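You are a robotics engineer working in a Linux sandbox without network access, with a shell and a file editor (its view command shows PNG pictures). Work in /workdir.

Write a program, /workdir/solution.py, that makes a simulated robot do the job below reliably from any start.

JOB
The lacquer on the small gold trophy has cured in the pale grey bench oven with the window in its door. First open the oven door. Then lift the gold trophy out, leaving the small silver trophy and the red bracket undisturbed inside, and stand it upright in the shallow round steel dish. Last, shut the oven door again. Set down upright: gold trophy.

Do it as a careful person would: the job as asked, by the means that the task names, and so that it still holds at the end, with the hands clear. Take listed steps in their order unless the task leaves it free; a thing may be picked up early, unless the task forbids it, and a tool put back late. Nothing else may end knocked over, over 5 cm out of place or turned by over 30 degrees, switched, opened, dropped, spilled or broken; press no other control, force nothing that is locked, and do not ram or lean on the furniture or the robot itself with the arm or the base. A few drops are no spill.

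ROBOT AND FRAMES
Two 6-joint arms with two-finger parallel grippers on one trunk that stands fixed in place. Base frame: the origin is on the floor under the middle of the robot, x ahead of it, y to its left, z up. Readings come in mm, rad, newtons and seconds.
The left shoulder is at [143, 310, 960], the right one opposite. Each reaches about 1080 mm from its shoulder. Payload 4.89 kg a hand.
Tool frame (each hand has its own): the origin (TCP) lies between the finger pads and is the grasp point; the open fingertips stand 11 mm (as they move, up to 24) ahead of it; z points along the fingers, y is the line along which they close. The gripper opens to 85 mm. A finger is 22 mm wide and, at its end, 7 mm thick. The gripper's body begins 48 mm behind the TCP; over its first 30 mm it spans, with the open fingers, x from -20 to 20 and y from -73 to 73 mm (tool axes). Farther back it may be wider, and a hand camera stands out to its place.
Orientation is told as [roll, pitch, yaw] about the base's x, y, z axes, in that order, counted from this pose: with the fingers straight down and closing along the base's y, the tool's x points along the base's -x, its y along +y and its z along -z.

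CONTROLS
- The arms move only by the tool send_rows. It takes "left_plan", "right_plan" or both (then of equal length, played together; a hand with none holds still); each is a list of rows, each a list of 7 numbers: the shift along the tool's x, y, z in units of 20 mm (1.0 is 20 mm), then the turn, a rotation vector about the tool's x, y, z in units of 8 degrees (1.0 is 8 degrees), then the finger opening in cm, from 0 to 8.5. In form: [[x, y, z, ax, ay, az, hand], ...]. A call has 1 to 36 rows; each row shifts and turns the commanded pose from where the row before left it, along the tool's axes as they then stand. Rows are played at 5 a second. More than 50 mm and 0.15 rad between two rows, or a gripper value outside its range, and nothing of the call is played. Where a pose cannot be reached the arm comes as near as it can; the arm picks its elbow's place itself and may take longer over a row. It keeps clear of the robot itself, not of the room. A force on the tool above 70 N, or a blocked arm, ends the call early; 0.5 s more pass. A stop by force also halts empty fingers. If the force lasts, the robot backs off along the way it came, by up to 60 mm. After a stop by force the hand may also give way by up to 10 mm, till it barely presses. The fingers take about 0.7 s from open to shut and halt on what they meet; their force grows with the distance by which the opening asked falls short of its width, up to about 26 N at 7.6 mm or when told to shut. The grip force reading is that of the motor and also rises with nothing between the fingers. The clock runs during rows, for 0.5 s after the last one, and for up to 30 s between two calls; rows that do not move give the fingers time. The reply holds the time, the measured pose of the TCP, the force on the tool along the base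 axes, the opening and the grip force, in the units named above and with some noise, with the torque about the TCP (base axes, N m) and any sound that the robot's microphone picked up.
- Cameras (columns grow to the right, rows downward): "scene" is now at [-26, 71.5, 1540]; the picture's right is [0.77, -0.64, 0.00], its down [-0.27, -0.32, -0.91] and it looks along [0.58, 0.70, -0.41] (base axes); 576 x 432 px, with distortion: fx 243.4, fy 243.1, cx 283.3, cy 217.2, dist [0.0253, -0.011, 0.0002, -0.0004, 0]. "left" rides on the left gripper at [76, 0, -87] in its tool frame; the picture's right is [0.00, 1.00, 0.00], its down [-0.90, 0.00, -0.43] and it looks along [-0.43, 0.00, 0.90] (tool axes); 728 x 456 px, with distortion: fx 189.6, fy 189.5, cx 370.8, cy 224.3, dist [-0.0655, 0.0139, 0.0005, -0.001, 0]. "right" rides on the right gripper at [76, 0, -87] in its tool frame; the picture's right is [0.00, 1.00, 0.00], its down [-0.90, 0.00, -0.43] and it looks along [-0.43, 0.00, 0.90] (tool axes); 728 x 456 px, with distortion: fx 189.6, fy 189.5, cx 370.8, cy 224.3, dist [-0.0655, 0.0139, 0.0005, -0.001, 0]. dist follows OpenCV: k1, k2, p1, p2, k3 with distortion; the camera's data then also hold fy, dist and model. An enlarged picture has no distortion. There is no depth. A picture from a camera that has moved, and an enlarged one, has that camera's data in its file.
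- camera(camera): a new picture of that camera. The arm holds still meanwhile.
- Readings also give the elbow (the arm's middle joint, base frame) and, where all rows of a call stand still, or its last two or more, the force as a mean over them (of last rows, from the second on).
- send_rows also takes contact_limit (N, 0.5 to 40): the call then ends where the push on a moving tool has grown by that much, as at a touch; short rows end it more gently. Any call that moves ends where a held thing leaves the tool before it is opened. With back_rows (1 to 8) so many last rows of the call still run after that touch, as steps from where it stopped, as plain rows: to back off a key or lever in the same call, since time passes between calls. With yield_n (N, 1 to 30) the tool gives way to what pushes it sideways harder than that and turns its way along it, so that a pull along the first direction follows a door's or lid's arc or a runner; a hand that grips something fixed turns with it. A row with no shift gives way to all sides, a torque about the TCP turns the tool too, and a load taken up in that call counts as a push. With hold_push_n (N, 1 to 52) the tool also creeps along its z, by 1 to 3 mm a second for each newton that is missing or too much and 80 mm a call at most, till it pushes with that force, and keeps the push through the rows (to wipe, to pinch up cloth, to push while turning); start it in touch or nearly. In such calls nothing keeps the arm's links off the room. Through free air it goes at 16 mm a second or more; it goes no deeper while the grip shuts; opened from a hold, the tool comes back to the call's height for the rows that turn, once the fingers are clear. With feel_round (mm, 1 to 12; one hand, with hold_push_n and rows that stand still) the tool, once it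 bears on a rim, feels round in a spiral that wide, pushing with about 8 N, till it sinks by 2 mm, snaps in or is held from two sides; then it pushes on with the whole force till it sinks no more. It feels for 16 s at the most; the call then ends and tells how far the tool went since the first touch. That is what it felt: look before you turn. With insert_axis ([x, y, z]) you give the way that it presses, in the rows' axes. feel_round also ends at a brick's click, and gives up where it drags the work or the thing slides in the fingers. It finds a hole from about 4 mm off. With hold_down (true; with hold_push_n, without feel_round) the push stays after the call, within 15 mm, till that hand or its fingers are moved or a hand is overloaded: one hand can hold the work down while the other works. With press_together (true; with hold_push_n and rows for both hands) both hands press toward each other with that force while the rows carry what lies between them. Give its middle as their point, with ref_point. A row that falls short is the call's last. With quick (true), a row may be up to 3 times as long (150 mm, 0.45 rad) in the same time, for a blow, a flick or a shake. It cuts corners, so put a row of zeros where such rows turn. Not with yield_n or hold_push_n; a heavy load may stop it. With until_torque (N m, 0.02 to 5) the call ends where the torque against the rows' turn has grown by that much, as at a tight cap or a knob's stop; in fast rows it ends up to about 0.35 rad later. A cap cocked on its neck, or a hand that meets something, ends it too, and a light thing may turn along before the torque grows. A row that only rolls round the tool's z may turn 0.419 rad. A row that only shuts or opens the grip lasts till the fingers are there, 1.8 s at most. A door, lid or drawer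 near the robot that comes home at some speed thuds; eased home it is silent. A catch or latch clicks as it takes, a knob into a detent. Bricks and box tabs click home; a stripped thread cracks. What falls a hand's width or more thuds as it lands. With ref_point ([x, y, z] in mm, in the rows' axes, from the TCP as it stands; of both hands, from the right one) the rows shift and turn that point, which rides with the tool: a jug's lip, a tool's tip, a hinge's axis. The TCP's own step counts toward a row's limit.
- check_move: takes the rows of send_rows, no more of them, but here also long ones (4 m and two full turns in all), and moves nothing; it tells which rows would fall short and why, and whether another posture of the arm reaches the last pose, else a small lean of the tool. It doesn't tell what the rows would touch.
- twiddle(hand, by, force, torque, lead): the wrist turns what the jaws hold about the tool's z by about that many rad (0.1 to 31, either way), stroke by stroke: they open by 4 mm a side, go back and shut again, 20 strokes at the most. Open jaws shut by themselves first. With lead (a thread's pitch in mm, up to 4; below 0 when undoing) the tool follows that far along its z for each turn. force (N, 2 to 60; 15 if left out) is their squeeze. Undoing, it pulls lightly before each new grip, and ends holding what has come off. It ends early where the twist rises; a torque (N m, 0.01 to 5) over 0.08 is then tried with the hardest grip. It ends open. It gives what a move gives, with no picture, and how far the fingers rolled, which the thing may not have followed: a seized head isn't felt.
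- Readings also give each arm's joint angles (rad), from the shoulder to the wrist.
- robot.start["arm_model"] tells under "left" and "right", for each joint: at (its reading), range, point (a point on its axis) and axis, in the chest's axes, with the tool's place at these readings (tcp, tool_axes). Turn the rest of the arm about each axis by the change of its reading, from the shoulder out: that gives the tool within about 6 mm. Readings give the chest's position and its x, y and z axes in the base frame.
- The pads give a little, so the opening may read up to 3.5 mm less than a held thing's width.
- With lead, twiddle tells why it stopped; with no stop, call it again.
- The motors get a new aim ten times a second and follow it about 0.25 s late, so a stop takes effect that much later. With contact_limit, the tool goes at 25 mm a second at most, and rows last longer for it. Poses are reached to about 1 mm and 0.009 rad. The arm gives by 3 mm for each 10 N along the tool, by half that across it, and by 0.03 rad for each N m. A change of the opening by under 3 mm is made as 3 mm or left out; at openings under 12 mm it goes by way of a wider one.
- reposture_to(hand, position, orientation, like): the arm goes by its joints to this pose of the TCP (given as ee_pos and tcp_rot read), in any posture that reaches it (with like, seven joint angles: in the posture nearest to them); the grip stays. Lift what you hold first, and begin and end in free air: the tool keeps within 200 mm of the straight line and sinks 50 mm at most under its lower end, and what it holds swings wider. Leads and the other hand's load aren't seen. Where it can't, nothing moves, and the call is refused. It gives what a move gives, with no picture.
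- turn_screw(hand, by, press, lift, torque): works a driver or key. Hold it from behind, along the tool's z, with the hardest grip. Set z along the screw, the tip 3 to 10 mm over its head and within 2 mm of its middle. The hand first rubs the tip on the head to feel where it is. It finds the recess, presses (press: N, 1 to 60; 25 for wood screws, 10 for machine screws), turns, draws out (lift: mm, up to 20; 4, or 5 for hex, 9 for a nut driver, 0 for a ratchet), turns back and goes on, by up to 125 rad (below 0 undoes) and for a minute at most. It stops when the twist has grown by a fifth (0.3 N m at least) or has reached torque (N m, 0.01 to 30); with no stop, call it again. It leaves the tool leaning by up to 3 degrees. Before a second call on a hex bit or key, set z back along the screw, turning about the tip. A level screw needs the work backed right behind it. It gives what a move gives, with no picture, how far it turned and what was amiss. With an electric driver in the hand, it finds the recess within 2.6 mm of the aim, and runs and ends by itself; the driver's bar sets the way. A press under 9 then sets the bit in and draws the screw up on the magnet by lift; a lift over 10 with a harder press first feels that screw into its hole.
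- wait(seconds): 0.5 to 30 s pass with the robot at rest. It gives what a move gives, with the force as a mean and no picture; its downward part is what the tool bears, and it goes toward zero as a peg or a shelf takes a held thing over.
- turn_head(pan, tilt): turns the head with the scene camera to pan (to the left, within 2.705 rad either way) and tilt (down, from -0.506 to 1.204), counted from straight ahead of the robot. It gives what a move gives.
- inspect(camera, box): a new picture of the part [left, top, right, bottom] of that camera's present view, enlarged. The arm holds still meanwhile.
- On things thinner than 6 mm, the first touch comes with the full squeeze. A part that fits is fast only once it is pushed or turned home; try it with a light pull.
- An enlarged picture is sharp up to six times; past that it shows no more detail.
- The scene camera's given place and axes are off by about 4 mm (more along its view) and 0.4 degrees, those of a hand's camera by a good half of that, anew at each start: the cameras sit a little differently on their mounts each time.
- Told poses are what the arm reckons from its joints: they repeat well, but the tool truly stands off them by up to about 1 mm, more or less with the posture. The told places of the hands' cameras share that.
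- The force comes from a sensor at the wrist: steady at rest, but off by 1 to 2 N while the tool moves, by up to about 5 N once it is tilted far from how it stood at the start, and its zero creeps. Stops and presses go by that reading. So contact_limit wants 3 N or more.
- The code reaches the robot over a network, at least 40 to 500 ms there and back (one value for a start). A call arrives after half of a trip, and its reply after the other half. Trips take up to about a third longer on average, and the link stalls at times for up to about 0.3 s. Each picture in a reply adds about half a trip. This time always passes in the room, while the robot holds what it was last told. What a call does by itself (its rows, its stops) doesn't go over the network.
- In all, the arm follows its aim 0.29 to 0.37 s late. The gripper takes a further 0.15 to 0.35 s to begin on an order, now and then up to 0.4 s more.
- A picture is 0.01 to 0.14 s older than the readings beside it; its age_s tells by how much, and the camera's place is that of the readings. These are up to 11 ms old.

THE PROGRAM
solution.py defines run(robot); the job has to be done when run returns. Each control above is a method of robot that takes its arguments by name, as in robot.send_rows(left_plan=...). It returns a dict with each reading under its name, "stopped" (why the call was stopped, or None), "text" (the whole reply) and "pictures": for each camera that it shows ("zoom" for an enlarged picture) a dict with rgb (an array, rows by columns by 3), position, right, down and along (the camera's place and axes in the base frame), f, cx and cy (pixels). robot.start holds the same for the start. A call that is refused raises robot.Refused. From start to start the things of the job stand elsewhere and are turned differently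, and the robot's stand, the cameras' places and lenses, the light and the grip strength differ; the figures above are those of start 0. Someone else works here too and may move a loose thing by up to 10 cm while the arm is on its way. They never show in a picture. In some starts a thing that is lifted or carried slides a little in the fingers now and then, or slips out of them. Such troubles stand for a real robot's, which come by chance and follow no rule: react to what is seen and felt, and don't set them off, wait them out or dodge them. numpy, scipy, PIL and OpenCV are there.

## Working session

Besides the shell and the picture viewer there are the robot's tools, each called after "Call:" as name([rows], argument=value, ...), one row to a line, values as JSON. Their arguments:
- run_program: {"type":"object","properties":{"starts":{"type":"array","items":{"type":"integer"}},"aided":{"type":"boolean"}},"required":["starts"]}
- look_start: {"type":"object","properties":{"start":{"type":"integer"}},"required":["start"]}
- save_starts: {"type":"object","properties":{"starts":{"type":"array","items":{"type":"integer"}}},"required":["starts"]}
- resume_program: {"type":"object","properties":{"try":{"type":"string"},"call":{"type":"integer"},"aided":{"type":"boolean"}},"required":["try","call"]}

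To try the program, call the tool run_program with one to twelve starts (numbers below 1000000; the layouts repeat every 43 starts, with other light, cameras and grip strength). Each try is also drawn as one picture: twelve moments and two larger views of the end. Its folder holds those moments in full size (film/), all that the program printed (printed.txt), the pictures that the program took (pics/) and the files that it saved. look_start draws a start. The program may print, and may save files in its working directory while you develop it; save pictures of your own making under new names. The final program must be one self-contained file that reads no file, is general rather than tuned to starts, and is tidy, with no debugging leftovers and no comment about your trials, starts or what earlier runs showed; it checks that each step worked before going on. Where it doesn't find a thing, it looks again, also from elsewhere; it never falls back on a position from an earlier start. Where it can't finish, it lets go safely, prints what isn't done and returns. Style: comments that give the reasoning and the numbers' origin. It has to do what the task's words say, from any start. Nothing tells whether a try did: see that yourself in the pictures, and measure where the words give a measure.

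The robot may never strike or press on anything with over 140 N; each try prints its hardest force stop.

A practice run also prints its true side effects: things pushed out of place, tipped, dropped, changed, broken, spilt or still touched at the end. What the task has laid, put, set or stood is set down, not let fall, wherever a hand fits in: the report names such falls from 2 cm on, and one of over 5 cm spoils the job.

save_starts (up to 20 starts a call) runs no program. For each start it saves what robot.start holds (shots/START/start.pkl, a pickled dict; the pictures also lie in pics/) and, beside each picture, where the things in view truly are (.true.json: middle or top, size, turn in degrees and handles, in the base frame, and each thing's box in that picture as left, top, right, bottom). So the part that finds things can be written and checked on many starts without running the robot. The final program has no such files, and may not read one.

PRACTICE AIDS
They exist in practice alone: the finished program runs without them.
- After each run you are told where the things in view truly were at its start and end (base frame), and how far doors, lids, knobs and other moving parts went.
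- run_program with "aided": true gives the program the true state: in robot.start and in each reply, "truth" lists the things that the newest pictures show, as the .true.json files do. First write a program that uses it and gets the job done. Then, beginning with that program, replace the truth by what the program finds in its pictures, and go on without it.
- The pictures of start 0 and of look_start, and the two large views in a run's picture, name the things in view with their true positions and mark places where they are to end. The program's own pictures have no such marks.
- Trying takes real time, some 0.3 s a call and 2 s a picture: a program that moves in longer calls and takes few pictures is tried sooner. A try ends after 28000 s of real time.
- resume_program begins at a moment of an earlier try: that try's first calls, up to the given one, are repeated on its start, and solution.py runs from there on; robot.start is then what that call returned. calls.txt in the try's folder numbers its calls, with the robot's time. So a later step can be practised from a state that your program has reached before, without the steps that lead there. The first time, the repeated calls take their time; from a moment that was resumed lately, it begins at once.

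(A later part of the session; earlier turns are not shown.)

Call:
run_program(starts=[1032,1033,1034,1035,1036,1037,1038,1039,1040,1041], aided=true)

```text
start 1032: the program ran to its end; ended at 273 s after 89 calls; force stops 0; side effects: none; picture: runs/049_start1032/film.png
truly, at the start (base frame, mm): curing oven door middle [555.0, 598.0, 1074.0], turned to 0.0 degrees (shut 0.0, open 110.0); trophy middle [638.0, 697.0, 1048.0], turned -138.0 degrees; steel parts dish middle [708.0, 326.0, 913.0], turned -77.0 degrees; trophy middle [727.0, 696.0, 1048.0], turned 154.0 degrees; powdered bracket middle [603.0, 796.0, 1018.0], turned 44.0 degrees; curing oven heat dial middle [738.0, 420.0, 1100.0], turned to 0.0 degrees (shut 0.0, open 90.0)
truly, at the end (base frame, mm): curing oven door middle [555.0, 598.0, 1074.0], turned to -0.0 degrees (shut 0.0, open 110.0); trophy middle [704.0, 325.0, 956.0], turned -162.0 degrees; steel parts dish middle [708.0, 326.0, 913.0], turned -77.0 degrees; trophy middle [727.0, 696.0, 1048.0], turned 154.0 degrees; powdered bracket middle [603.0, 796.0, 1018.0], turned 44.0 degrees; curing oven heat dial middle [738.0, 420.0, 1100.0], turned to 0.0 degrees (shut 0.0, open 90.0)
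truly, parts that move: curing oven door turns from 0 (shut) to 110 (open) degrees: 0 at the start, 0 to 63.4 on the way, -0 at the end; curing oven heat dial turns from 0 (shut) to 90 (open) degrees: 0 at the start, 0 to 0 on the way, 0 at the end; curing oven start button slides from 0 (shut) to 5 (open) mm: -0 at the start, -0 to -0 on the way, -0 at the end; curing oven stop button slides from 0 (shut) to 5 (open) mm: -0 at the start, -0 to -0 on the way, -0 at the end; curing oven fan turns from 0 (shut) to 360 (open) degrees: 0 at the start, 0 to 0 on the way, 0 at the end; paint shaker start button slides from 0 (shut) to 5 (open) mm: -0 at the start, -0 to -0 on the way, -0 at the end; paint shaker stop button slides from 0 (shut) to 5 (open) mm: -0 at the start, -0 to -0 on the way, -0 at the end
Done: the gold trophy stands in the dish and the oven is shut.

start 1033: the program ran to its end; ended at 259 s after 77 calls; force stops 0; side effects: none; picture: runs/049_start1033/film.png
truly, at the start (base frame, mm): curing oven door middle [815.0, 30.0, 1074.0], turned to 0.0 degrees (shut 0.0, open 110.0); trophy middle [884.0, -20.0, 1048.0], turned -155.0 degrees; steel parts dish middle [823.0, -395.0, 913.0], turned 85.0 degrees; trophy middle [1021.0, -70.0, 1048.0], turned 153.0 degrees; powdered bracket middle [999.0, 130.0, 1018.0], turned -60.0 degrees
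truly, at the end (base frame, mm): curing oven door middle [815.0, 30.0, 1074.0], turned to -0.0 degrees (shut 0.0, open 110.0); trophy middle [819.0, -394.0, 956.0], turned -149.0 degrees; steel parts dish middle [823.0, -395.0, 913.0], turned 85.0 degrees; trophy middle [1021.0, -70.0, 1048.0], turned 153.0 degrees; powdered bracket middle [999.0, 130.0, 1018.0], turned -60.0 degrees
truly, parts that move: curing oven door turns from 0 (shut) to 110 (open) degrees: 0 at the start, 0 to 108.5 on the way, -0 at the end; curing oven heat dial turns from 0 (shut) to 90 (open) degrees: 0 at the start, 0 to 0 on the way, 0 at the end; curing oven start button slides from 0 (shut) to 5 (open) mm: -0 at the start, -0 to -0 on the way, -0 at the end; curing oven stop button slides from 0 (shut) to 5 (open) mm: -0 at the start, -0 to -0 on the way, -0 at the end; curing oven fan turns from 0 (shut) to 360 (open) degrees: 0 at the start, 0 to 0 on the way, 0 at the end; paint shaker start button slides from 0 (shut) to 5 (open) mm: -0 at the start, -0 to -0 on the way, -0 at the end; paint shaker stop button slides from 0 (shut) to 5 (open) mm: -0 at the start, -0 to -0 on the way, -0 at the end; shaker cradle slides from -15 (shut) to 15 (open) mm: -0 at the start, -0 to -0 on the way, -0 at the end
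Done: the gold trophy stands in the dish and the oven is shut.

start 1034: the program ran to its end; ended at 274 s after 73 calls; force stops 0; side effects: none; picture: runs/049_start1034/film.png
truly, at the start (base frame, mm): curing oven door middle [765.0, 79.0, 1074.0], turned to 0.0 degrees (shut 0.0, open 110.0); trophy middle [990.0, 197.0, 1048.0], turned 154.0 degrees; steel parts dish middle [681.0, -215.0, 913.0], turned -97.0 degrees; trophy middle [863.0, 5.0, 1048.0], turned -154.0 degrees; powdered bracket middle [851.0, 175.0, 1018.0], turned 160.0 degrees; tarnished bolt middle [660.0, 498.0, 910.0], turned -90.0 degrees; curing oven heat dial middle [768.0, -175.0, 1100.0], turned to 0.0 degrees (shut 0.0, open 90.0)
truly, at the end (base frame, mm): curing oven door middle [765.0, 79.0, 1074.0], turned to -0.0 degrees (shut 0.0, open 110.0); trophy middle [990.0, 197.0, 1048.0], turned 154.0 degrees; steel parts dish middle [681.0, -215.0, 913.0], turned -97.0 degrees; trophy middle [863.0, 5.0, 1048.0], turned -154.0 degrees; powdered bracket middle [851.0, 175.0, 1018.0], turned 160.0 degrees; curing oven heat dial middle [768.0, -175.0, 1100.0], turned to 0.0 degrees (shut 0.0, open 90.0)
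truly, parts that move: curing oven door turns from 0 (shut) to 110 (open) degrees: 0 at the start, 0 to 109.1 on the way, -0 at the end; curing oven heat dial turns from 0 (shut) to 90 (open) degrees: 0 at the start, 0 to 0 on the way, 0 at the end; curing oven start button slides from 0 (shut) to 5 (open) mm: -0 at the start, -0 to -0 on the way, -0 at the end; curing oven stop button slides from 0 (shut) to 5 (open) mm: -0 at the start, -0 to -0 on the way, -0 at the end
Looking again: no hand can reach the gold trophy without disturbing something.
NOT DONE: standing the gold trophy in the dish, because no hand can reach the gold trophy without disturbing something.

start 1035: the program ran to its end; ended at 559 s after 203 calls; force stops 0; side effects: parts dish was pushed out of place; picture: runs/049_start1035/film.png
truly, at the start (base frame, mm): curing oven door middle [865.0, 80.0, 1074.0], turned to 0.0 degrees (shut 0.0, open 110.0); trophy middle [927.0, 174.0, 1048.0], turned 30.0 degrees; steel parts dish middle [757.0, -392.0, 913.0], turned -16.0 degrees; trophy middle [922.0, 95.0, 1048.0], turned -37.0 degrees; powdered bracket middle [1022.0, -15.0, 1018.0], turned -152.0 degrees
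truly, at the end (base frame, mm): curing oven door middle [865.0, 80.0, 1074.0], turned to 0.0 degrees (shut 0.0, open 110.0); trophy middle [764.0, -468.0, 956.0], turned 91.0 degrees; steel parts dish middle [764.0, -469.0, 913.0], turned -16.0 degrees; trophy middle [922.0, 95.0, 1048.0], turned -37.0 degrees; powdered bracket middle [1022.0, -15.0, 1018.0], turned -152.0 degrees
truly, parts that move: curing oven door turns from 0 (shut) to 110 (open) degrees: 0 at the start, 0 to 108.9 on the way, 0 at the end; curing oven heat dial turns from 0 (shut) to 90 (open) degrees: 0 at the start, 0 to 0 on the way, 0 at the end; curing oven start button slides from 0 (shut) to 5 (open) mm: -0 at the start, -0 to -0 on the way, -0 at the end; curing oven stop button slides from 0 (shut) to 5 (open) mm: -0 at the start, -0 to -0 on the way, -0 at the end; curing oven fan turns from 0 (shut) to 360 (open) degrees: 0 at the start, 0 to 0 on the way, 0 at the end; paint shaker start button slides from 0 (shut) to 5 (open) mm: -0 at the start, -0 to -0 on the way, -0 at the end; paint shaker stop button slides from 0 (shut) to 5 (open) mm: -0 at the start, -0 to -0 on the way, -0 at the end; shaker cradle slides from -15 (shut) to 15 (open) mm: -0 at the start, -0 to -0 on the way, -0 at the end
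Looking again: the gold trophy slipped out of the fingers.
Looking again: the trophy does not come to rest where it should.
Looking again: the gold trophy is no longer where it was.
Done: the gold trophy stands in the dish and the oven is shut.

start 1036: the program ran to its end; ended at 326 s after 86 calls; force stops 0; side effects: none; picture: runs/049_start1036/film.png
truly, at the start (base frame, mm): curing oven door middle [815.0, 30.0, 1074.0], turned to 0.0 degrees (shut 0.0, open 110.0); trophy middle [983.0, 117.0, 1048.0], turned 29.0 degrees; steel parts dish middle [728.0, -285.0, 913.0], turned 67.0 degrees; trophy middle [867.0, 81.0, 1048.0], turned 178.0 degrees; powdered bracket middle [1041.0, -1.0, 1018.0], turned 126.0 degrees
truly, at the end (base frame, mm): curing oven door middle [815.0, 30.0, 1074.0], turned to 0.0 degrees (shut 0.0, open 110.0); trophy middle [722.0, -284.0, 956.0], turned 28.0 degrees; steel parts dish middle [728.0, -285.0, 913.0], turned 67.0 degrees; trophy middle [867.0, 81.0, 1048.0], turned 178.0 degrees; powdered bracket middle [1041.0, -1.0, 1018.0], turned 126.0 degrees
truly, parts that move: curing oven door turns from 0 (shut) to 110 (open) degrees: 0 at the start, 0 to 108.9 on the way, 0 at the end; curing oven heat dial turns from 0 (shut) to 90 (open) degrees: 0 at the start, 0 to 0 on the way, 0 at the end; curing oven start button slides from 0 (shut) to 5 (open) mm: -0 at the start, -0 to -0 on the way, -0 at the end; curing oven stop button slides from 0 (shut) to 5 (open) mm: -0 at the start, -0 to -0 on the way, -0 at the end; curing oven fan turns from 0 (shut) to 360 (open) degrees: 0 at the start, 0 to 0 on the way, 0 at the end; axle nuts drawer slides from 0 (shut) to 115 (open) mm: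 0 at the start, 0 to 0 on the way, 0 at the end; wing nuts drawer slides from 0 (shut) to 115 (open) mm: 0 at the start, 0 to 0 on the way, 0 at the end; lock nuts drawer slides from 0 (shut) to 115 (open) mm: 0 at the start, 0 to 0 on the way, 0 at the end
Done: the gold trophy stands in the dish and the oven is shut.

start 1037: the program ran to its end; ended at 250 s after 84 calls; force stops 0; side effects: none; picture: runs/049_start1037/film.png
truly, at the start (base frame, mm): curing oven door middle [865.0, 79.0, 1074.0], turned to 0.0 degrees (shut 0.0, open 110.0); steel parts dish middle [962.0, -365.0, 913.0], turned -44.0 degrees; trophy middle [1021.0, 21.0, 1048.0], turned 65.0 degrees; powdered bracket middle [937.0, 35.0, 1018.0], turned -9.0 degrees
truly, at the end (base frame, mm): curing oven door middle [865.0, 79.0, 1074.0], turned to -0.0 degrees (shut 0.0, open 110.0); trophy middle [958.0, -364.0, 956.0], turned 39.0 degrees; steel parts dish middle [962.0, -365.0, 913.0], turned -44.0 degrees; trophy middle [1021.0, 21.0, 1048.0], turned 65.0 degrees; powdered bracket middle [937.0, 35.0, 1018.0], turned -9.0 degrees
truly, parts that move: curing oven door turns from 0 (shut) to 110 (open) degrees: 0 at the start, 0 to 109.4 on the way, -0 at the end; curing oven heat dial turns from 0 (shut) to 90 (open) degrees: 0 at the start, 0 to 0 on the way, 0 at the end; curing oven start button slides from 0 (shut) to 5 (open) mm: -0 at the start, -0 to -0 on the way, -0 at the end; curing oven stop button slides from 0 (shut) to 5 (open) mm: -0 at the start, -0 to -0 on the way, -0 at the end; curing oven fan turns from 0 (shut) to 360 (open) degrees: 0 at the start, 0 to 0 on the way, 0 at the end; paint shaker start button slides from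 0 (shut) to 5 (open) mm: -0 at the start, -0 to -0 on the way, -0 at the end; paint shaker stop button slides from 0 (shut) to 5 (open) mm: -0 at the start, -0 to -0 on the way, -0 at the end; shaker cradle slides from -15 (shut) to 15 (open) mm: -0 at the start, -0 to -0 on the way, -0 at the end
Done: the gold trophy stands in the dish and the oven is shut.

start 1038: the program ran to its end; ended at 367 s after 117 calls; force stops 0; side effects: none; picture: runs/049_start1038/film.png
truly, at the start (base frame, mm): curing oven door middle [865.0, 79.0, 1074.0], turned to 0.0 degrees (shut 0.0, open 110.0); trophy middle [1037.0, 179.0, 1048.0], turned -88.0 degrees; steel parts dish middle [853.0, -378.0, 913.0], turned -113.0 degrees; trophy middle [1029.0, 57.0, 1048.0], turned -92.0 degrees; powdered bracket middle [1110.0, 18.0, 1018.0], turned 55.0 degrees
truly, at the end (base frame, mm): curing oven door middle [865.0, 79.0, 1074.0], turned to 0.0 degrees (shut 0.0, open 110.0); trophy middle [852.0, -378.0, 956.0], turned -103.0 degrees; steel parts dish middle [853.0, -378.0, 913.0], turned -113.0 degrees; trophy middle [1029.0, 57.0, 1048.0], turned -92.0 degrees; powdered bracket middle [1110.0, 18.0, 1018.0], turned 55.0 degrees
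truly, parts that move: curing oven door turns from 0 (shut) to 110 (open) degrees: 0 at the start, 0 to 109 on the way, 0 at the end; curing oven heat dial turns from 0 (shut) to 90 (open) degrees: 0 at the start, 0 to 0 on the way, 0 at the end; curing oven start button slides from 0 (shut) to 5 (open) mm: -0 at the start, -0 to -0 on the way, -0 at the end; curing oven stop button slides from 0 (shut) to 5 (open) mm: -0 at the start, -0 to -0 on the way, -0 at the end; curing oven fan turns from 0 (shut) to 360 (open) degrees: 0 at the start, 0 to 0 on the way, 0 at the end; axle nuts drawer slides from 0 (shut) to 115 (open) mm: 0 at the start, 0 to 0 on the way, 0 at the end; wing nuts drawer slides from 0 (shut) to 115 (open) mm: 0 at the start, 0 to 0 on the way, 0 at the end; paint shaker start button slides from 0 (shut) to 5 (open) mm: -0 at the start, -0 to -0 on the way, -0 at the end
Done: the gold trophy stands in the dish and the oven is shut.

start 1039: the program ran to its end; ended at 276 s after 85 calls; force stops 0; side effects: none; picture: runs/049_start1039/film.png
truly, at the start (base frame, mm): curing oven door middle [765.0, -20.0, 1074.0], turned to 0.0 degrees (shut 0.0, open 110.0); trophy middle [819.0, -50.0, 1048.0], turned 169.0 degrees; steel parts dish middle [711.0, -259.0, 913.0], turned -123.0 degrees; trophy middle [956.0, 63.0, 1048.0], turned 169.0 degrees; powdered bracket middle [865.0, 63.0, 1018.0], turned -174.0 degrees; tarnished bolt middle [660.0, 399.0, 910.0], turned -90.0 degrees; tarnished bolt middle [710.0, 399.0, 910.0], turned -90.0 degrees; tarnished bolt middle [760.0, 399.0, 910.0], turned -90.0 degrees
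truly, at the end (base frame, mm): curing oven door middle [765.0, -20.0, 1074.0], turned to -0.0 degrees (shut 0.0, open 110.0); trophy middle [711.0, -271.0, 956.0], turned 167.0 degrees; steel parts dish middle [711.0, -271.0, 913.0], turned -124.0 degrees; trophy middle [956.0, 63.0, 1048.0], turned 169.0 degrees; powdered bracket middle [865.0, 63.0, 1018.0], turned -174.0 degrees; curing oven heat dial middle [768.0, -275.0, 1100.0], turned to 0.0 degrees (shut 0.0, open 90.0)
truly, parts that move: curing oven door turns from 0 (shut) to 110 (open) degrees: 0 at the start, 0 to 108.8 on the way, -0 at the end; curing oven heat dial turns from 0 (shut) to 90 (open) degrees: 0 at the start, 0 to 0 on the way, 0 at the end; curing oven start button slides from 0 (shut) to 5 (open) mm: -0 at the start, -0 to -0 on the way, -0 at the end; curing oven stop button slides from 0 (shut) to 5 (open) mm: -0 at the start, -0 to -0 on the way, -0 at the end; paint shaker start button slides from 0 (shut) to 5 (open) mm: -0 at the start, -0 to -0 on the way, -0 at the end; paint shaker stop button slides from 0 (shut) to 5 (open) mm: -0 at the start, -0 to -0 on the way, -0 at the end; curing oven fan turns from 0 (shut) to 360 (open) degrees: 0 at the start, 0 to 0 on the way, 0 at the end
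Done: the gold trophy stands in the dish and the oven is shut.

start 1040: the program ran to its end; ended at 285 s after 80 calls; force stops 0; side effects: none; picture: runs/049_start1040/film.png
truly, at the start (base frame, mm): curing oven door middle [765.0, 30.0, 1074.0], turned to 0.0 degrees (shut 0.0, open 110.0); trophy middle [829.0, 157.0, 1048.0], turned -167.0 degrees; steel parts dish middle [768.0, -465.0, 913.0], turned 158.0 degrees; trophy middle [834.0, 69.0, 1048.0], turned -89.0 degrees; powdered bracket middle [938.0, 38.0, 1018.0], turned 131.0 degrees; curing oven heat dial middle [768.0, -225.0, 1100.0], turned to 0.0 degrees (shut 0.0, open 90.0); curing oven start button middle [771.0, -200.0, 960.0], slid to -0.0 (shut 0.0, open 5.0); curing oven stop button middle [771.0, -250.0, 960.0], slid to -0.0 (shut 0.0, open 5.0)
truly, at the end (base frame, mm): curing oven door middle [765.0, 30.0, 1074.0], turned to 0.0 degrees (shut 0.0, open 110.0); trophy middle [766.0, -463.0, 956.0], turned 140.0 degrees; steel parts dish middle [768.0, -465.0, 913.0], turned 158.0 degrees; trophy middle [834.0, 69.0, 1048.0], turned -89.0 degrees; powdered bracket middle [938.0, 38.0, 1018.0], turned 131.0 degrees; curing oven heat dial middle [768.0, -225.0, 1100.0], turned to 0.0 degrees (shut 0.0, open 90.0)
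truly, parts that move: curing oven door turns from 0 (shut) to 110 (open) degrees: 0 at the start, 0 to 108.6 on the way, 0 at the end; curing oven heat dial turns from 0 (shut) to 90 (open) degrees: 0 at the start, 0 to 0 on the way, 0 at the end; curing oven start button slides from 0 (shut) to 5 (open) mm: -0 at the start, -0 to -0 on the way, -0 at the end; curing oven stop button slides from 0 (shut) to 5 (open) mm: -0 at the start, -0 to -0 on the way, -0 at the end; curing oven fan turns from 0 (shut) to 360 (open) degrees: 0 at the start, 0 to 0 on the way, 0 at the end; paint shaker start button slides from 0 (shut) to 5 (open) mm: -0 at the start, -0 to -0 on the way, -0 at the end; paint shaker stop button slides from 0 (shut) to 5 (open) mm: -0 at the start, -0 to -0 on the way, -0 at the end; shaker clamp arm turns from 0 (shut) to 100 (open) degrees: -0 at the start, -0 to -0 on the way, -0 at the end
Done: the gold trophy stands in the dish and the oven is shut.

start 1041: the program ran to its end; ended at 340 s after 97 calls; force stops 0; side effects: trophy tipped; picture: runs/049_start1041/film.png
truly, at the start (base frame, mm): curing oven door middle [865.0, 80.0, 1074.0], turned to 0.0 degrees (shut 0.0, open 110.0); trophy middle [989.0, 158.0, 1048.0], turned 114.0 degrees; steel parts dish middle [804.0, -328.0, 913.0], turned 92.0 degrees; trophy middle [1108.0, 79.0, 1048.0], turned 171.0 degrees; powdered bracket middle [956.0, 69.0, 1018.0], turned 152.0 degrees
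truly, at the end (base frame, mm): curing oven door middle [865.0, 80.0, 1074.0], turned to -0.0 degrees (shut 0.0, open 110.0); trophy middle [1000.0, 109.0, 1015.0], turned 128.0 degrees; steel parts dish middle [804.0, -328.0, 913.0], turned 92.0 degrees; trophy middle [1108.0, 79.0, 1048.0], turned 171.0 degrees; powdered bracket middle [956.0, 69.0, 1018.0], turned 152.0 degrees
truly, parts that move: curing oven door turns from 0 (shut) to 110 (open) degrees: 0 at the start, 0 to 109.5 on the way, -0 at the end; curing oven heat dial turns from 0 (shut) to 90 (open) degrees: 0 at the start, 0 to 0 on the way, 0 at the end; curing oven start button slides from 0 (shut) to 5 (open) mm: -0 at the start, -0 to -0 on the way, -0 at the end; curing oven stop button slides from 0 (shut) to 5 (open) mm: -0 at the start, -0 to -0 on the way, -0 at the end; curing oven fan turns from 0 (shut) to 360 (open) degrees: 0 at the start, 0 to 0 on the way, 0 at the end; axle nuts drawer slides from 0 (shut) to 115 (open) mm: 0 at the start, 0 to 0 on the way, 0 at the end
Looking again: the gold trophy slipped out of the fingers.
Looking again: no hand can reach the gold trophy without disturbing something.
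NOT DONE: standing the gold trophy in the dish, because no hand can reach the gold trophy without disturbing something.
```

```bash
cd /workdir; ls runs | tail -20; wc -l dev/src/*; cat dev/lg.sh
```

```text
045_start36
045_start79
046_start41
047_start41
048_start10
048_start12
048_start23
048_start35
048_start41
048_start6
049_start1032
049_start1033
049_start1034
049_start1035
049_start1036
049_start1037
049_start1038
049_start1039
049_start1040
049_start1041
   202 dev/src/1_kin.py
   252 dev/src/2_room.py
   534 dev/src/3_plan.py
   540 dev/src/4_sight.py
   253 dev/src/5_body.py
   449 dev/src/6_job.py
  2230 total
#!/bin/bash
# brief log of runs
for d in "$@"; do echo "== $d"; grep -e CHAOS -e STOP -e PLAN -e TROUBLE -e REFUSED -e "out of reach" -e "^<* survey" -e "^<* search_bench" -e "^<* swing_door" -e "^<* lower" -e "^<* check_stood" -e ^END -e Error -e "find_path.*None" $d/log.txt | sed 's/stopped in row \([0-9]*\) ([a-z]* hand): the force on the tool changed.*/touch row \1/' | uniq | cut -c1-200; done
```

```bash
cd /workdir; cat dev/src/6_job.py
```

```text
# ---------------------------------------------------------------------------
# The job
# ---------------------------------------------------------------------------

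WIDE_OPEN = DOOR_STOP - np.radians(1)
AT_CATCH = 0.08  # the door's angle within which its catch pulls

# What to enlarge, in the oven's frame; the fingers in the tool's.
OVEN_FRONT = box_corners((-10, -530, -10), (30, 20, 350))
OVEN_INSIDE = box_corners((45, -335, 85), (280, -25, 215))
DOOR_SWEEP = box_corners((-380, -380, 0), (30, 150, 340))
FINGERS = box_corners((-15, -60, -55), (15, 60, 15))

# Places for a hand's camera in the oven's frame, each with a roll.  Two views
# rolled against each other show how the camera truly sits on the hand.
EYES_SHUT = [((-330, -60, 330), 1.3), ((-300, -260, 300), -1.3)]
EYES_OPEN = [("left", (-200, -170, 240), 1.3), ("left", (-230, -60, 290), -1.3),
             ("right", (-200, -330, 280), 1.3), ("right", (-230, -210, 300), -1.3)]
EYES_NEARER = [("left", (-90, -80, 270), 0), ("right", (-90, -280, 270), 0), ("right", (-140, -180, 180), 0)]
BOTH_SIDES = [(-140, 120, 210), (-140, -120, 210)]  # from a thing on the bench


def round_about(point, reach):
    return point + box_corners([-reach] * 3, [reach] * 3)


def stretch_of_bench(y, half):
    """An area, and the corners of the space above it.  Behind it stand the oven and other people's things."""
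    return ((BENCH_EDGE, 220), (y - half, y + half)), box_corners((BENCH_EDGE, y - half, 0), (200, y + half, 60))


class Job(Worker):
    def __init__(self, robot):
        super().__init__(robot)
        self.finger_views, self.oven_views = [], []  # all that tell about the oven's place and the cameras' mounts
        self.gold_views = []  # those that show the gold trophy where it is now
        self.confirmed = False  # a full search has found it just where the one before did
        self.dish_place = None  # where the dish stood, if it had to make way for the door

    # -- the oven ------------------------------------------------------------

    def refit_oven(self, reaches):
        return fit_oven(self.room, self.mounts, self.oven_views, self.finger_views, reaches) > 0.5

    def find_oven(self):
        for hand, arm in self.arms.items():
            position, axes = arm.measured()
            box = self.body.box_round(hand, position + FINGERS @ axes.T)
            self.finger_views.append((self.enlarge(hand, box), position, axes))
        for pan in (None, 0.0, 0.8, -0.8):
            if pan is not None:
                self.body.turn_head(pan, 0.5)
            self.room.origin, self.room.yaw = np.zeros(3), 0.0
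            whole = [0, 0, *self.body.cameras["scene"].size.tolist()]
            place = spot_oven(self.behind_arms(self.enlarge("scene", whole)))
            if place is not None:
                self.room.origin, self.room.yaw = place[:3], place[3]
                self.oven_views = [self.look("scene", OVEN_FRONT)]
                if self.refit_oven((20, 12, 7, 5)):
                    return
        raise Trouble("the oven was not found")

    def study_oven(self):
        """Measure the oven closely, with the hand that is to open it."""
        hand = self.best_swing(WIDE_OPEN).posture.hand
        for eye, roll in EYES_SHUT:
            seeing = self.move_eye([hand, OTHER[hand]], eye, (20, -255, 170), roll)
            if seeing:
                self.oven_views.append(self.look(seeing, OVEN_FRONT))
        if not self.refit_oven((14, 9, 6, 4)):
            raise Trouble("the close views do not show the oven where the head saw it")

    # -- the door ------------------------------------------------------------

    def best_swing(self, goal):
        options = swings(self.at_home(), goal)
        if not options:
            raise Trouble("the door's handle is out of reach")
        return options[0]

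    def swing_door(self, swing):
        """Take the handle, swing the door as planned, let go, and look how it stands."""
        arm = self.take(swing.posture)
        arm.grip(HANDLE_OPENING)
        self.go(arm, swing.poses[0])
        self.follow_dish([self.look("scene", round_about(self.room.dish, 160))], self.room.gold)
        if not self.dish_in_way() and 6 < arm.grip(0) < 14:  # the bar is 10 mm thick
            clicks = self.body.clicks
            path = respace(swing.poses, np.interp(swing.angles, [0.03, 0.15], [2.5, 20]))
            caught = self.room.handle_angle(path[1:, :3]) < AT_CATCH
            # The catch takes up to 40 N; elsewhere the door runs freely unless something is in its way.
            arrived = all(arm.follow(poses, None if at_catch else 30) for poses, at_catch in stretches(path, caught))
            if arrived and swing.angles[-1] == 0 and self.body.clicks == clicks:
                push = np.r_[turn_z(self.room.yaw) @ (14, 0, 0), 0, 0, 0]  # the arm gives by 3 mm for each 10 N
                arm.follow(straight(path[-1], path[-1] + push, 1)[1:], contact_limit=40)
                arm.follow(path[-1:])
            self.room.door = max(self.room.handle_angle(arm.measured()[0]), 0.0)
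        arm.grip(HANDLE_OPENING)
        self.park(arm)
        self.look_at_door()

    def look_at_door(self):
        """The hand knows best where it left the door, unless the head sees that it did not stay there."""
        box = self.body.box_round("scene", self.room.to_base(DOOR_SWEEP))
        seen = spot_door(self.behind_arms(self.enlarge("scene", box)))
        if seen is not None and abs(seen - self.room.door) > 0.025:
            self.room.door = seen

    def open_door(self):
        for _ in range(3):
            self.make_way()
            swing = self.best_swing(WIDE_OPEN)
            if swing.angles[-1] - self.room.door < 0.15:
                break
            self.swing_door(swing)
            if self.room.door > WIDE_OPEN - 0.15:
                break
        if self.room.door < 0.9:
            raise Trouble("the door did not open far enough")

    def shut_door(self):
        for _ in range(4):
            if self.room.door < 0.012:  # from 0.02 on the catch draws it home
                return
            self.make_way()
            gold = self.room.gold
            if gold is not None and not gold.on_shelf and in_sweep(gold.middle, TROPHY_HEIGHT / 2, self.room.door):
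                raise Trouble("the gold trophy is in the door's way")
            self.swing_door(self.best_swing(0.0))
        raise Trouble("the door did not shut")

    # -- the dish, where it stands in the door's way ---------------------------

    def dish_in_way(self):
        return in_sweep(self.room.dish, DISH_RADIUS + 2, DOOR_STOP)  # the door's lower edge is below the rim

    def push_dish(self, y):
        """Push the dish along the bench to y, with the trophy if that is in it, and look where it got to."""
        dish, loaded = self.room.dish, self.in_dish()
        shift = np.array([0, y - dish[1], 0])
        push = plan_push(self.at_home(), shift)
        if push is None:
            raise Trouble("no hand has room to push the dish")
        arm = self.take(push.posture)
        arm.grip(PUSH_OPENING)
        way = self.go(arm, push.start, until=110)
        seen = self.follow_dish([self.look(arm.hand, round_about(dish, 160))], self.room.gold)
        if seen and np.linalg.norm(self.room.dish - dish) < 12:
            start, end = np.add([push.start, push.end], np.r_[turn_z(self.room.yaw) @ (self.room.dish - dish), 0, 0, 0])
            self.go(arm, start, way)
            arm.follow(straight(start, end, 5)[1:], contact_limit=12)  # it slides at a few newtons
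            shift += self.room.to_oven(arm.position) - self.room.to_oven(end[:3])  # less, if the hand was stopped
            arm.follow(straight(arm.pose(), arm.pose() - np.r_[25 * leaning(end[3], np.pi / 2), 0, 0, 0], 10)[1:])
            self.room.dish = self.room.dish + shift
            if loaded:
                self.room.gold = Trophy(self.room.gold.foot + shift)
        if loaded:
            self.check_stood(arm)
            if not self.in_dish():
                self.move_trophy()
        else:
            self.find_dish()

    def make_way(self):
        for _ in range(4):
            if not self.dish_in_way():
                return
            if self.dish_place is None:
                self.dish_place = self.room.dish
            self.push_dish(-np.sqrt((DOOR_WIDTH + DISH_RADIUS + 15) ** 2 - self.room.dish[0] ** 2))
        raise Trouble("the dish could not be pushed out of the door's way")

    def put_dish_back(self):
        for _ in range(4):
            if self.dish_place is None or np.linalg.norm(self.room.dish - self.dish_place) < 30:  # 50 are allowed
                return
            self.push_dish(self.dish_place[1])
        raise Trouble("the dish could not be pushed back to where it stood")

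    # -- finding the loose things ----------------------------------------------

    def survey(self):
        """Find the things on the shelf.  False if the gold trophy is not among them."""
        views = []
        for eyes in (EYES_OPEN, EYES_NEARER):
            for hand, eye, roll in eyes:
                if self.move_eye([hand], eye, (120, -200, 160), roll):
                    self.oven_views.append(self.look(hand, OVEN_FRONT))
                    views.append(self.look(hand, OVEN_INSIDE))
            self.park_both()
            views.append(self.look("scene", OVEN_FRONT))
            self.oven_views.append(views[-1])
            self.refit_oven((9, 6, 4))
            gold, silver, bracket = spot_shelf(views, self.room)
            if all(thing is not None for thing in (gold, silver, bracket)):
                break
        if silver is None or bracket is None:
            raise Trouble("the silver trophy or the bracket cannot be seen, so the hand could not keep clear of it")
        self.room.silver, self.room.bracket = silver, bracket
        if gold is not None:
            self.room.gold, self.gold_views = gold, hidden_by(silver, views)
        return gold is not None

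    def search_bench(self, y):
        """Look for the gold trophy on the bench round y, roughly and then closely.  False if it is not there."""
        area, corners = stretch_of_bench(y, 200)
        clear = replace(self.room, gold=None, dish=None)
        views = self.look_round(corners, [(-170, 110, 300), (-170, -110, 300)])
        guess, plainness = spot_gold(views, clear, area, 0)
        if plainness < FAINT:
            return False
        self.room.gold = guess
        views += self.look_round(round_about(guess.middle, 80), BOTH_SIDES)
        gold, plainness = spot_gold(views, clear, guess.middle[:2, None] + (-60, 61), 0)
        if gold.stands:  # on the bench, or a little higher in the dish
            gold, plainness = fit_trophy(views, gold, (6, 6, 5), 0)
        self.room.gold, self.gold_views = gold, views
        return plainness > PLAIN

    def find_gold(self):
        """Find the gold trophy anew, beginning where it was last."""
        last = self.room.gold
        searches = [self.survey] + [partial(self.search_bench, y) for y in (-180, -520, -860)]
        if last is not None and not last.on_shelf:
            searches.insert(0, partial(self.search_bench, last.middle[1]))
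        if not any(search() for search in searches):
            self.room.gold = None
            raise Trouble("the gold trophy is neither in the oven nor on the bench")

    def find_dish(self):
        for offsets in ([], [(-200, 0, 380)]):
            for y in (-600, 0, -1150):  # beside the oven, before it, and farther along
                area, corners = stretch_of_bench(y, 330)
                dish = spot_dish(hidden_by(self.room.gold, self.look_round(corners, offsets)), area)
                if dish is not None:
                    self.room.dish = dish
                    return
        raise Trouble("the steel dish was not found")

    def follow_dish(self, views, trophy):
        """Note the dish's place anew if these views show it; someone may have moved it by up to 100 mm."""
        dish = spot_dish(hidden_by(trophy, views), self.room.dish[:2, None] + (-125, 125))
        if dish is not None:
            self.room.dish = dish
        return dish is not None

    # -- moving the trophy -------------------------------------------------------

    def check_others(self, arm):
        """Before the hand enters the oven: are the things that it is to pass still where they were?"""
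        silver, bracket = self.room.silver, self.room.bracket
        views = hidden_by(self.room.gold, [self.look(arm.hand, OVEN_INSIDE)])
        moved = is_gone(views, silver, golden=False) or bracket_is_gone(*hidden_by(silver, views), bracket)
        if moved and not self.confirmed:
            raise Trouble("the silver trophy or the bracket is no longer where it was")

    def check_gold(self, arm):
        """Look at the trophy from the approaching hand; better its place, or find that it was moved."""
        gold = self.room.gold
        views = hidden_by(self.room.silver, [self.look(arm.hand, round_about(gold.middle, 110))])
        scope = gold.play * [(12, 12, 3), (0.1, 0.1, 0.1)]
        seen, plainness = fit_trophy(views, gold, *scope)
        if plainness > PLAIN:
            # One view tells well where across the picture it is, and less well how far.
            shift, sight = seen.middle - gold.middle, unit(gold.middle - views[0].eye)
            moved = np.linalg.norm(np.cross(shift, sight)) > 5 or abs(shift @ sight) > 10
        elif is_gone(views, gold):
            moved = True
        else:  # its place is hidden, but it may show somewhere else
            seen, plainness = spot_gold(views, replace(self.room, gold=None, dish=None),
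                                        gold.middle[:2, None] + (-140, 140), SHELF * gold.on_shelf)
            moved = plainness > PLAIN and np.linalg.norm(seen.middle - gold.middle) > 15
        if not moved:
            self.gold_views += views
            self.room.gold, _ = fit_trophy(self.gold_views, gold, *(scope / 3))
        elif not self.confirmed:  # one view does not outweigh two full searches
            raise Trouble("the gold trophy is no longer where it was")

    def check_hold(self, arm, points=np.zeros((0, 3))):
        """Look how the trophy sits in the hand.  Returns the views, which also show these points."""
        points = np.r_[points, round_about(self.room.to_oven(arm.position), 90)]
        views = [self.look(camera, points) for camera in (arm.hand, "scene")]
        swing = 0.6 if self.room.gold.stands else 1.5  # one that was taken lying may come to hang
        hold, plainness = fit_hold(views, self.room, arm.taken, arm.pose(), swing, arm.taken.opening - arm.width())
        if plainness > PLAIN:
            arm.hold = hold
        return views

    def held(self, arm):
        """The trophy where the hand has it."""
        (foot,), (axis,) = in_hand(arm.hold)
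        position, axes = arm.measured()
        return Trophy(self.room.to_oven(position + axes @ foot), turn_z(-self.room.yaw) @ axes @ axis)

    def pick_up(self, arm, plan):
        """Go to the grasp in stages, looking again after each, and lift the trophy."""
        arm.grip(plan.grasp.opening)
        way = plan.way_in
        for distance in (230, 120, 55, 0):
            way = self.go(arm, grasp_poses(self.room, plan.grasp, self.room.gold)[0], way, distance)
            if distance == 230 and self.room.gold.on_shelf:
                self.check_others(arm)
            if distance:
                self.check_gold(arm)
        if not LEAST_GRIP < arm.grip(0) < 52:
            arm.grip(plan.grasp.opening)
            raise Trouble("the fingers did not close on the gold trophy")
        arm.taken = arm.hold = plan.grasp._replace(opening=arm.width())
        self.drive(arm, straight(arm.pose(), raised(self.now(), arm.hold, arm.pose(), self.room.gold.on_shelf), 3))
        if not self.room.gold.stands:
            self.check_hold(arm)

    def carry(self, arm, place, way):
        """Bring the trophy just above a place, looking on the way.  Returns the place, for the dish may move."""
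        to_dish = place.foot is self.room.dish
        for distance in (140, 0, 0, 0):
            aim, room = set_down_pose(self.now(), arm.hold, place)
            if room < LEAST_ROOM:
                raise Trouble("the hand cannot put the trophy there as it holds it now")
            way = self.go(arm, raised(self.now(), arm.hold, aim, place.on_shelf), way, distance)
            if to_dish or not distance:
                views = self.check_hold(arm, round_about(place.foot, 150 * to_dish))
                if to_dish and self.follow_dish(views, self.held(arm)):
                    place = Trophy(self.room.dish)
            if not distance and lengths(set_down_pose(self.now(), arm.hold, place)[0] - aim) < 15:
                break
        return place

    def lower(self, arm, end, depth):
        """Go down to a pose and on by up to depth, till something bears the trophy.  False if nothing does."""
        hanging = arm.lifting_force()
        near, deepest = end + [0, 0, 8, 0, 0, 0], end - [0, 0, depth, 0, 0, 0]
        path = np.r_[straight(arm.pose(), near, 5), straight(near, deepest, 1 + depth / 100)]
        rooms = replace(self.now(), gold=None).gaps(arm.posture, path, GRIP_WIDTH)[:, FINGER_BALLS:].min(1)
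        path = path[np.minimum.accumulate(rooms) > min(LEAST_ROOM, rooms[0] - 1)]  # only the fingers may touch
        # The force is up to 2 N off while the tool moves, so the lightest stop may be a false
        # one.  It counts if most of the trophy's 2.3 N are off the hand; else a firmer touch tells.
        if not self.follow(arm, path[1:], contact_limit=3) and arm.lifting_force() - hanging > 1.5:
            return True
        return not self.follow(arm, path[path[:, 2] < arm.position[2]], contact_limit=5)

    def release(self, arm, stands):
        """Open the fingers as far as there is room for them."""
        held = self.held(arm)
        self.room.gold, arm.hold = Trophy(held.foot) if stands else held, None
        openings = np.arange(LET_GO_WIDTH, 85, 4)
        rooms = self.now().clearance(arm.posture, np.tile(arm.pose(), (len(openings), 1)), openings)
        arm.grip(openings[rooms.argmax()])

    def put_down(self, arm, place, way=None):
        """Carry the trophy to a place, set it down by touch, and let go."""
        for _ in range(3):
            place, way = self.carry(arm, place, way), None
            hover, end = arm.pose(), set_down_pose(self.now(), arm.hold, place)[0]
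            # A touch that comes much too early is one on the dish's rim.
            if self.lower(arm, end, depth=16) and (arm.position[2] - end[2] < 14 or place.foot is not self.room.dish):
                return self.release(arm, place.stands)
            self.follow(arm, straight(arm.pose(), hover, 8)[1:])
        raise Trouble("the trophy does not come to rest where it should")

    def put_aside(self, arm):
        """Be rid of the trophy without dropping it: in a free place, or failing that right below."""
        places = [place for place in free_places(self.now()) if set_down_pose(self.now(), arm.hold, place)[1] > 4]
        for place in places[:3]:
            if arm.hold:
                with suppress(Trouble):
                    self.put_down(arm, place)
        if arm.hold:
            self.lower(arm, arm.pose() - [0, 0, 10, 0, 0, 0], depth=max(self.held(arm).foot[2], 0) + 10)
            self.release(arm, self.held(arm).axis[2] > 0.97)

    def let_go(self):
        for arm in self.arms.values():
            if arm.hold:
                self.put_aside(arm)

    def check_stood(self, arm):
        """Draw the hand back and look whether the trophy is as it was put, and where the dish is."""
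        gold, home = self.room.gold, home_pose(arm.posture)
        points = round_about(gold.middle, 100)
        way = self.go(arm, home, until=np.linalg.norm(home[:3] - arm.position) - 110)
        views = [self.look(arm.hand, points)]
        self.go(arm, home, way)
        self.park(arm)
        views.append(self.look("scene", points))
        seen, plainness = fit_trophy(views, gold, (14, 14, 5), 0.4)
        if gold.on_shelf or not gold.stands or plainness < PLAIN or seen.axis[2] < 0.985:
            self.find_gold()
        else:
            self.room.gold, self.gold_views = fit_trophy(views, Trophy(seen.foot), (5, 5, 3), 0)[0], views
        if not gold.on_shelf and not self.follow_dish(views, self.room.gold):
            self.find_dish()

    def in_dish(self):
        """Whether the gold trophy stands on the dish's floor with all of its block."""
        gold = self.room.gold
        return gold is not None and gold.stands and np.linalg.norm(gold.foot - self.room.dish) < DISH_FLOOR_RADIUS - 13

    def move_trophy(self):
        self.find_gold()
        self.find_dish()
        for _ in range(20):
            before, plan = self.room.gold, plan_fetch(self.at_home())
            try:
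                if plan is None:
                    raise Trouble("no hand can reach the gold trophy without disturbing something")
                arm = self.take(plan.grasp.posture)
                self.pick_up(arm, plan)
                self.put_down(arm, plan.place, plan.way_out)
                self.check_stood(arm)
            except Trouble as trouble:
                if plan is None and self.confirmed:
                    raise
                print(f"Looking again: {trouble}.")
                self.let_go()
                self.find_gold()
                self.find_dish()
            if self.in_dish():
                return
            self.confirmed = np.linalg.norm(self.room.gold.middle - before.middle) < 5
        raise Trouble("too many tries went wrong")

    # -- all of it -----------------------------------------------------------

    def attempt(self, aim, *steps):
        """Do steps in turn; if one fails, tell what is not done and why."""
        try:
            for step in steps:
                step()
        except Trouble as trouble:
            print(f"NOT DONE: {aim}, because {trouble}.")
            return False
        return True

    def run(self):
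        if not self.attempt("the whole job", self.raise_arms, self.find_oven, self.study_oven, self.find_dish):
            return
        opened = self.attempt("opening the door and moving the trophy", self.open_door)
        moved = opened and self.attempt("standing the gold trophy in the dish", self.move_trophy)
        shut = self.attempt("shutting the door", self.let_go, self.shut_door)
        tidy = self.attempt("putting the dish back", self.put_dish_back)
        if self.attempt("clearing the hands", self.park_both) and moved and shut and tidy:
            print("Done: the gold trophy stands in the dish and the oven is shut.")


def run(robot):
    Job(robot).run()
```

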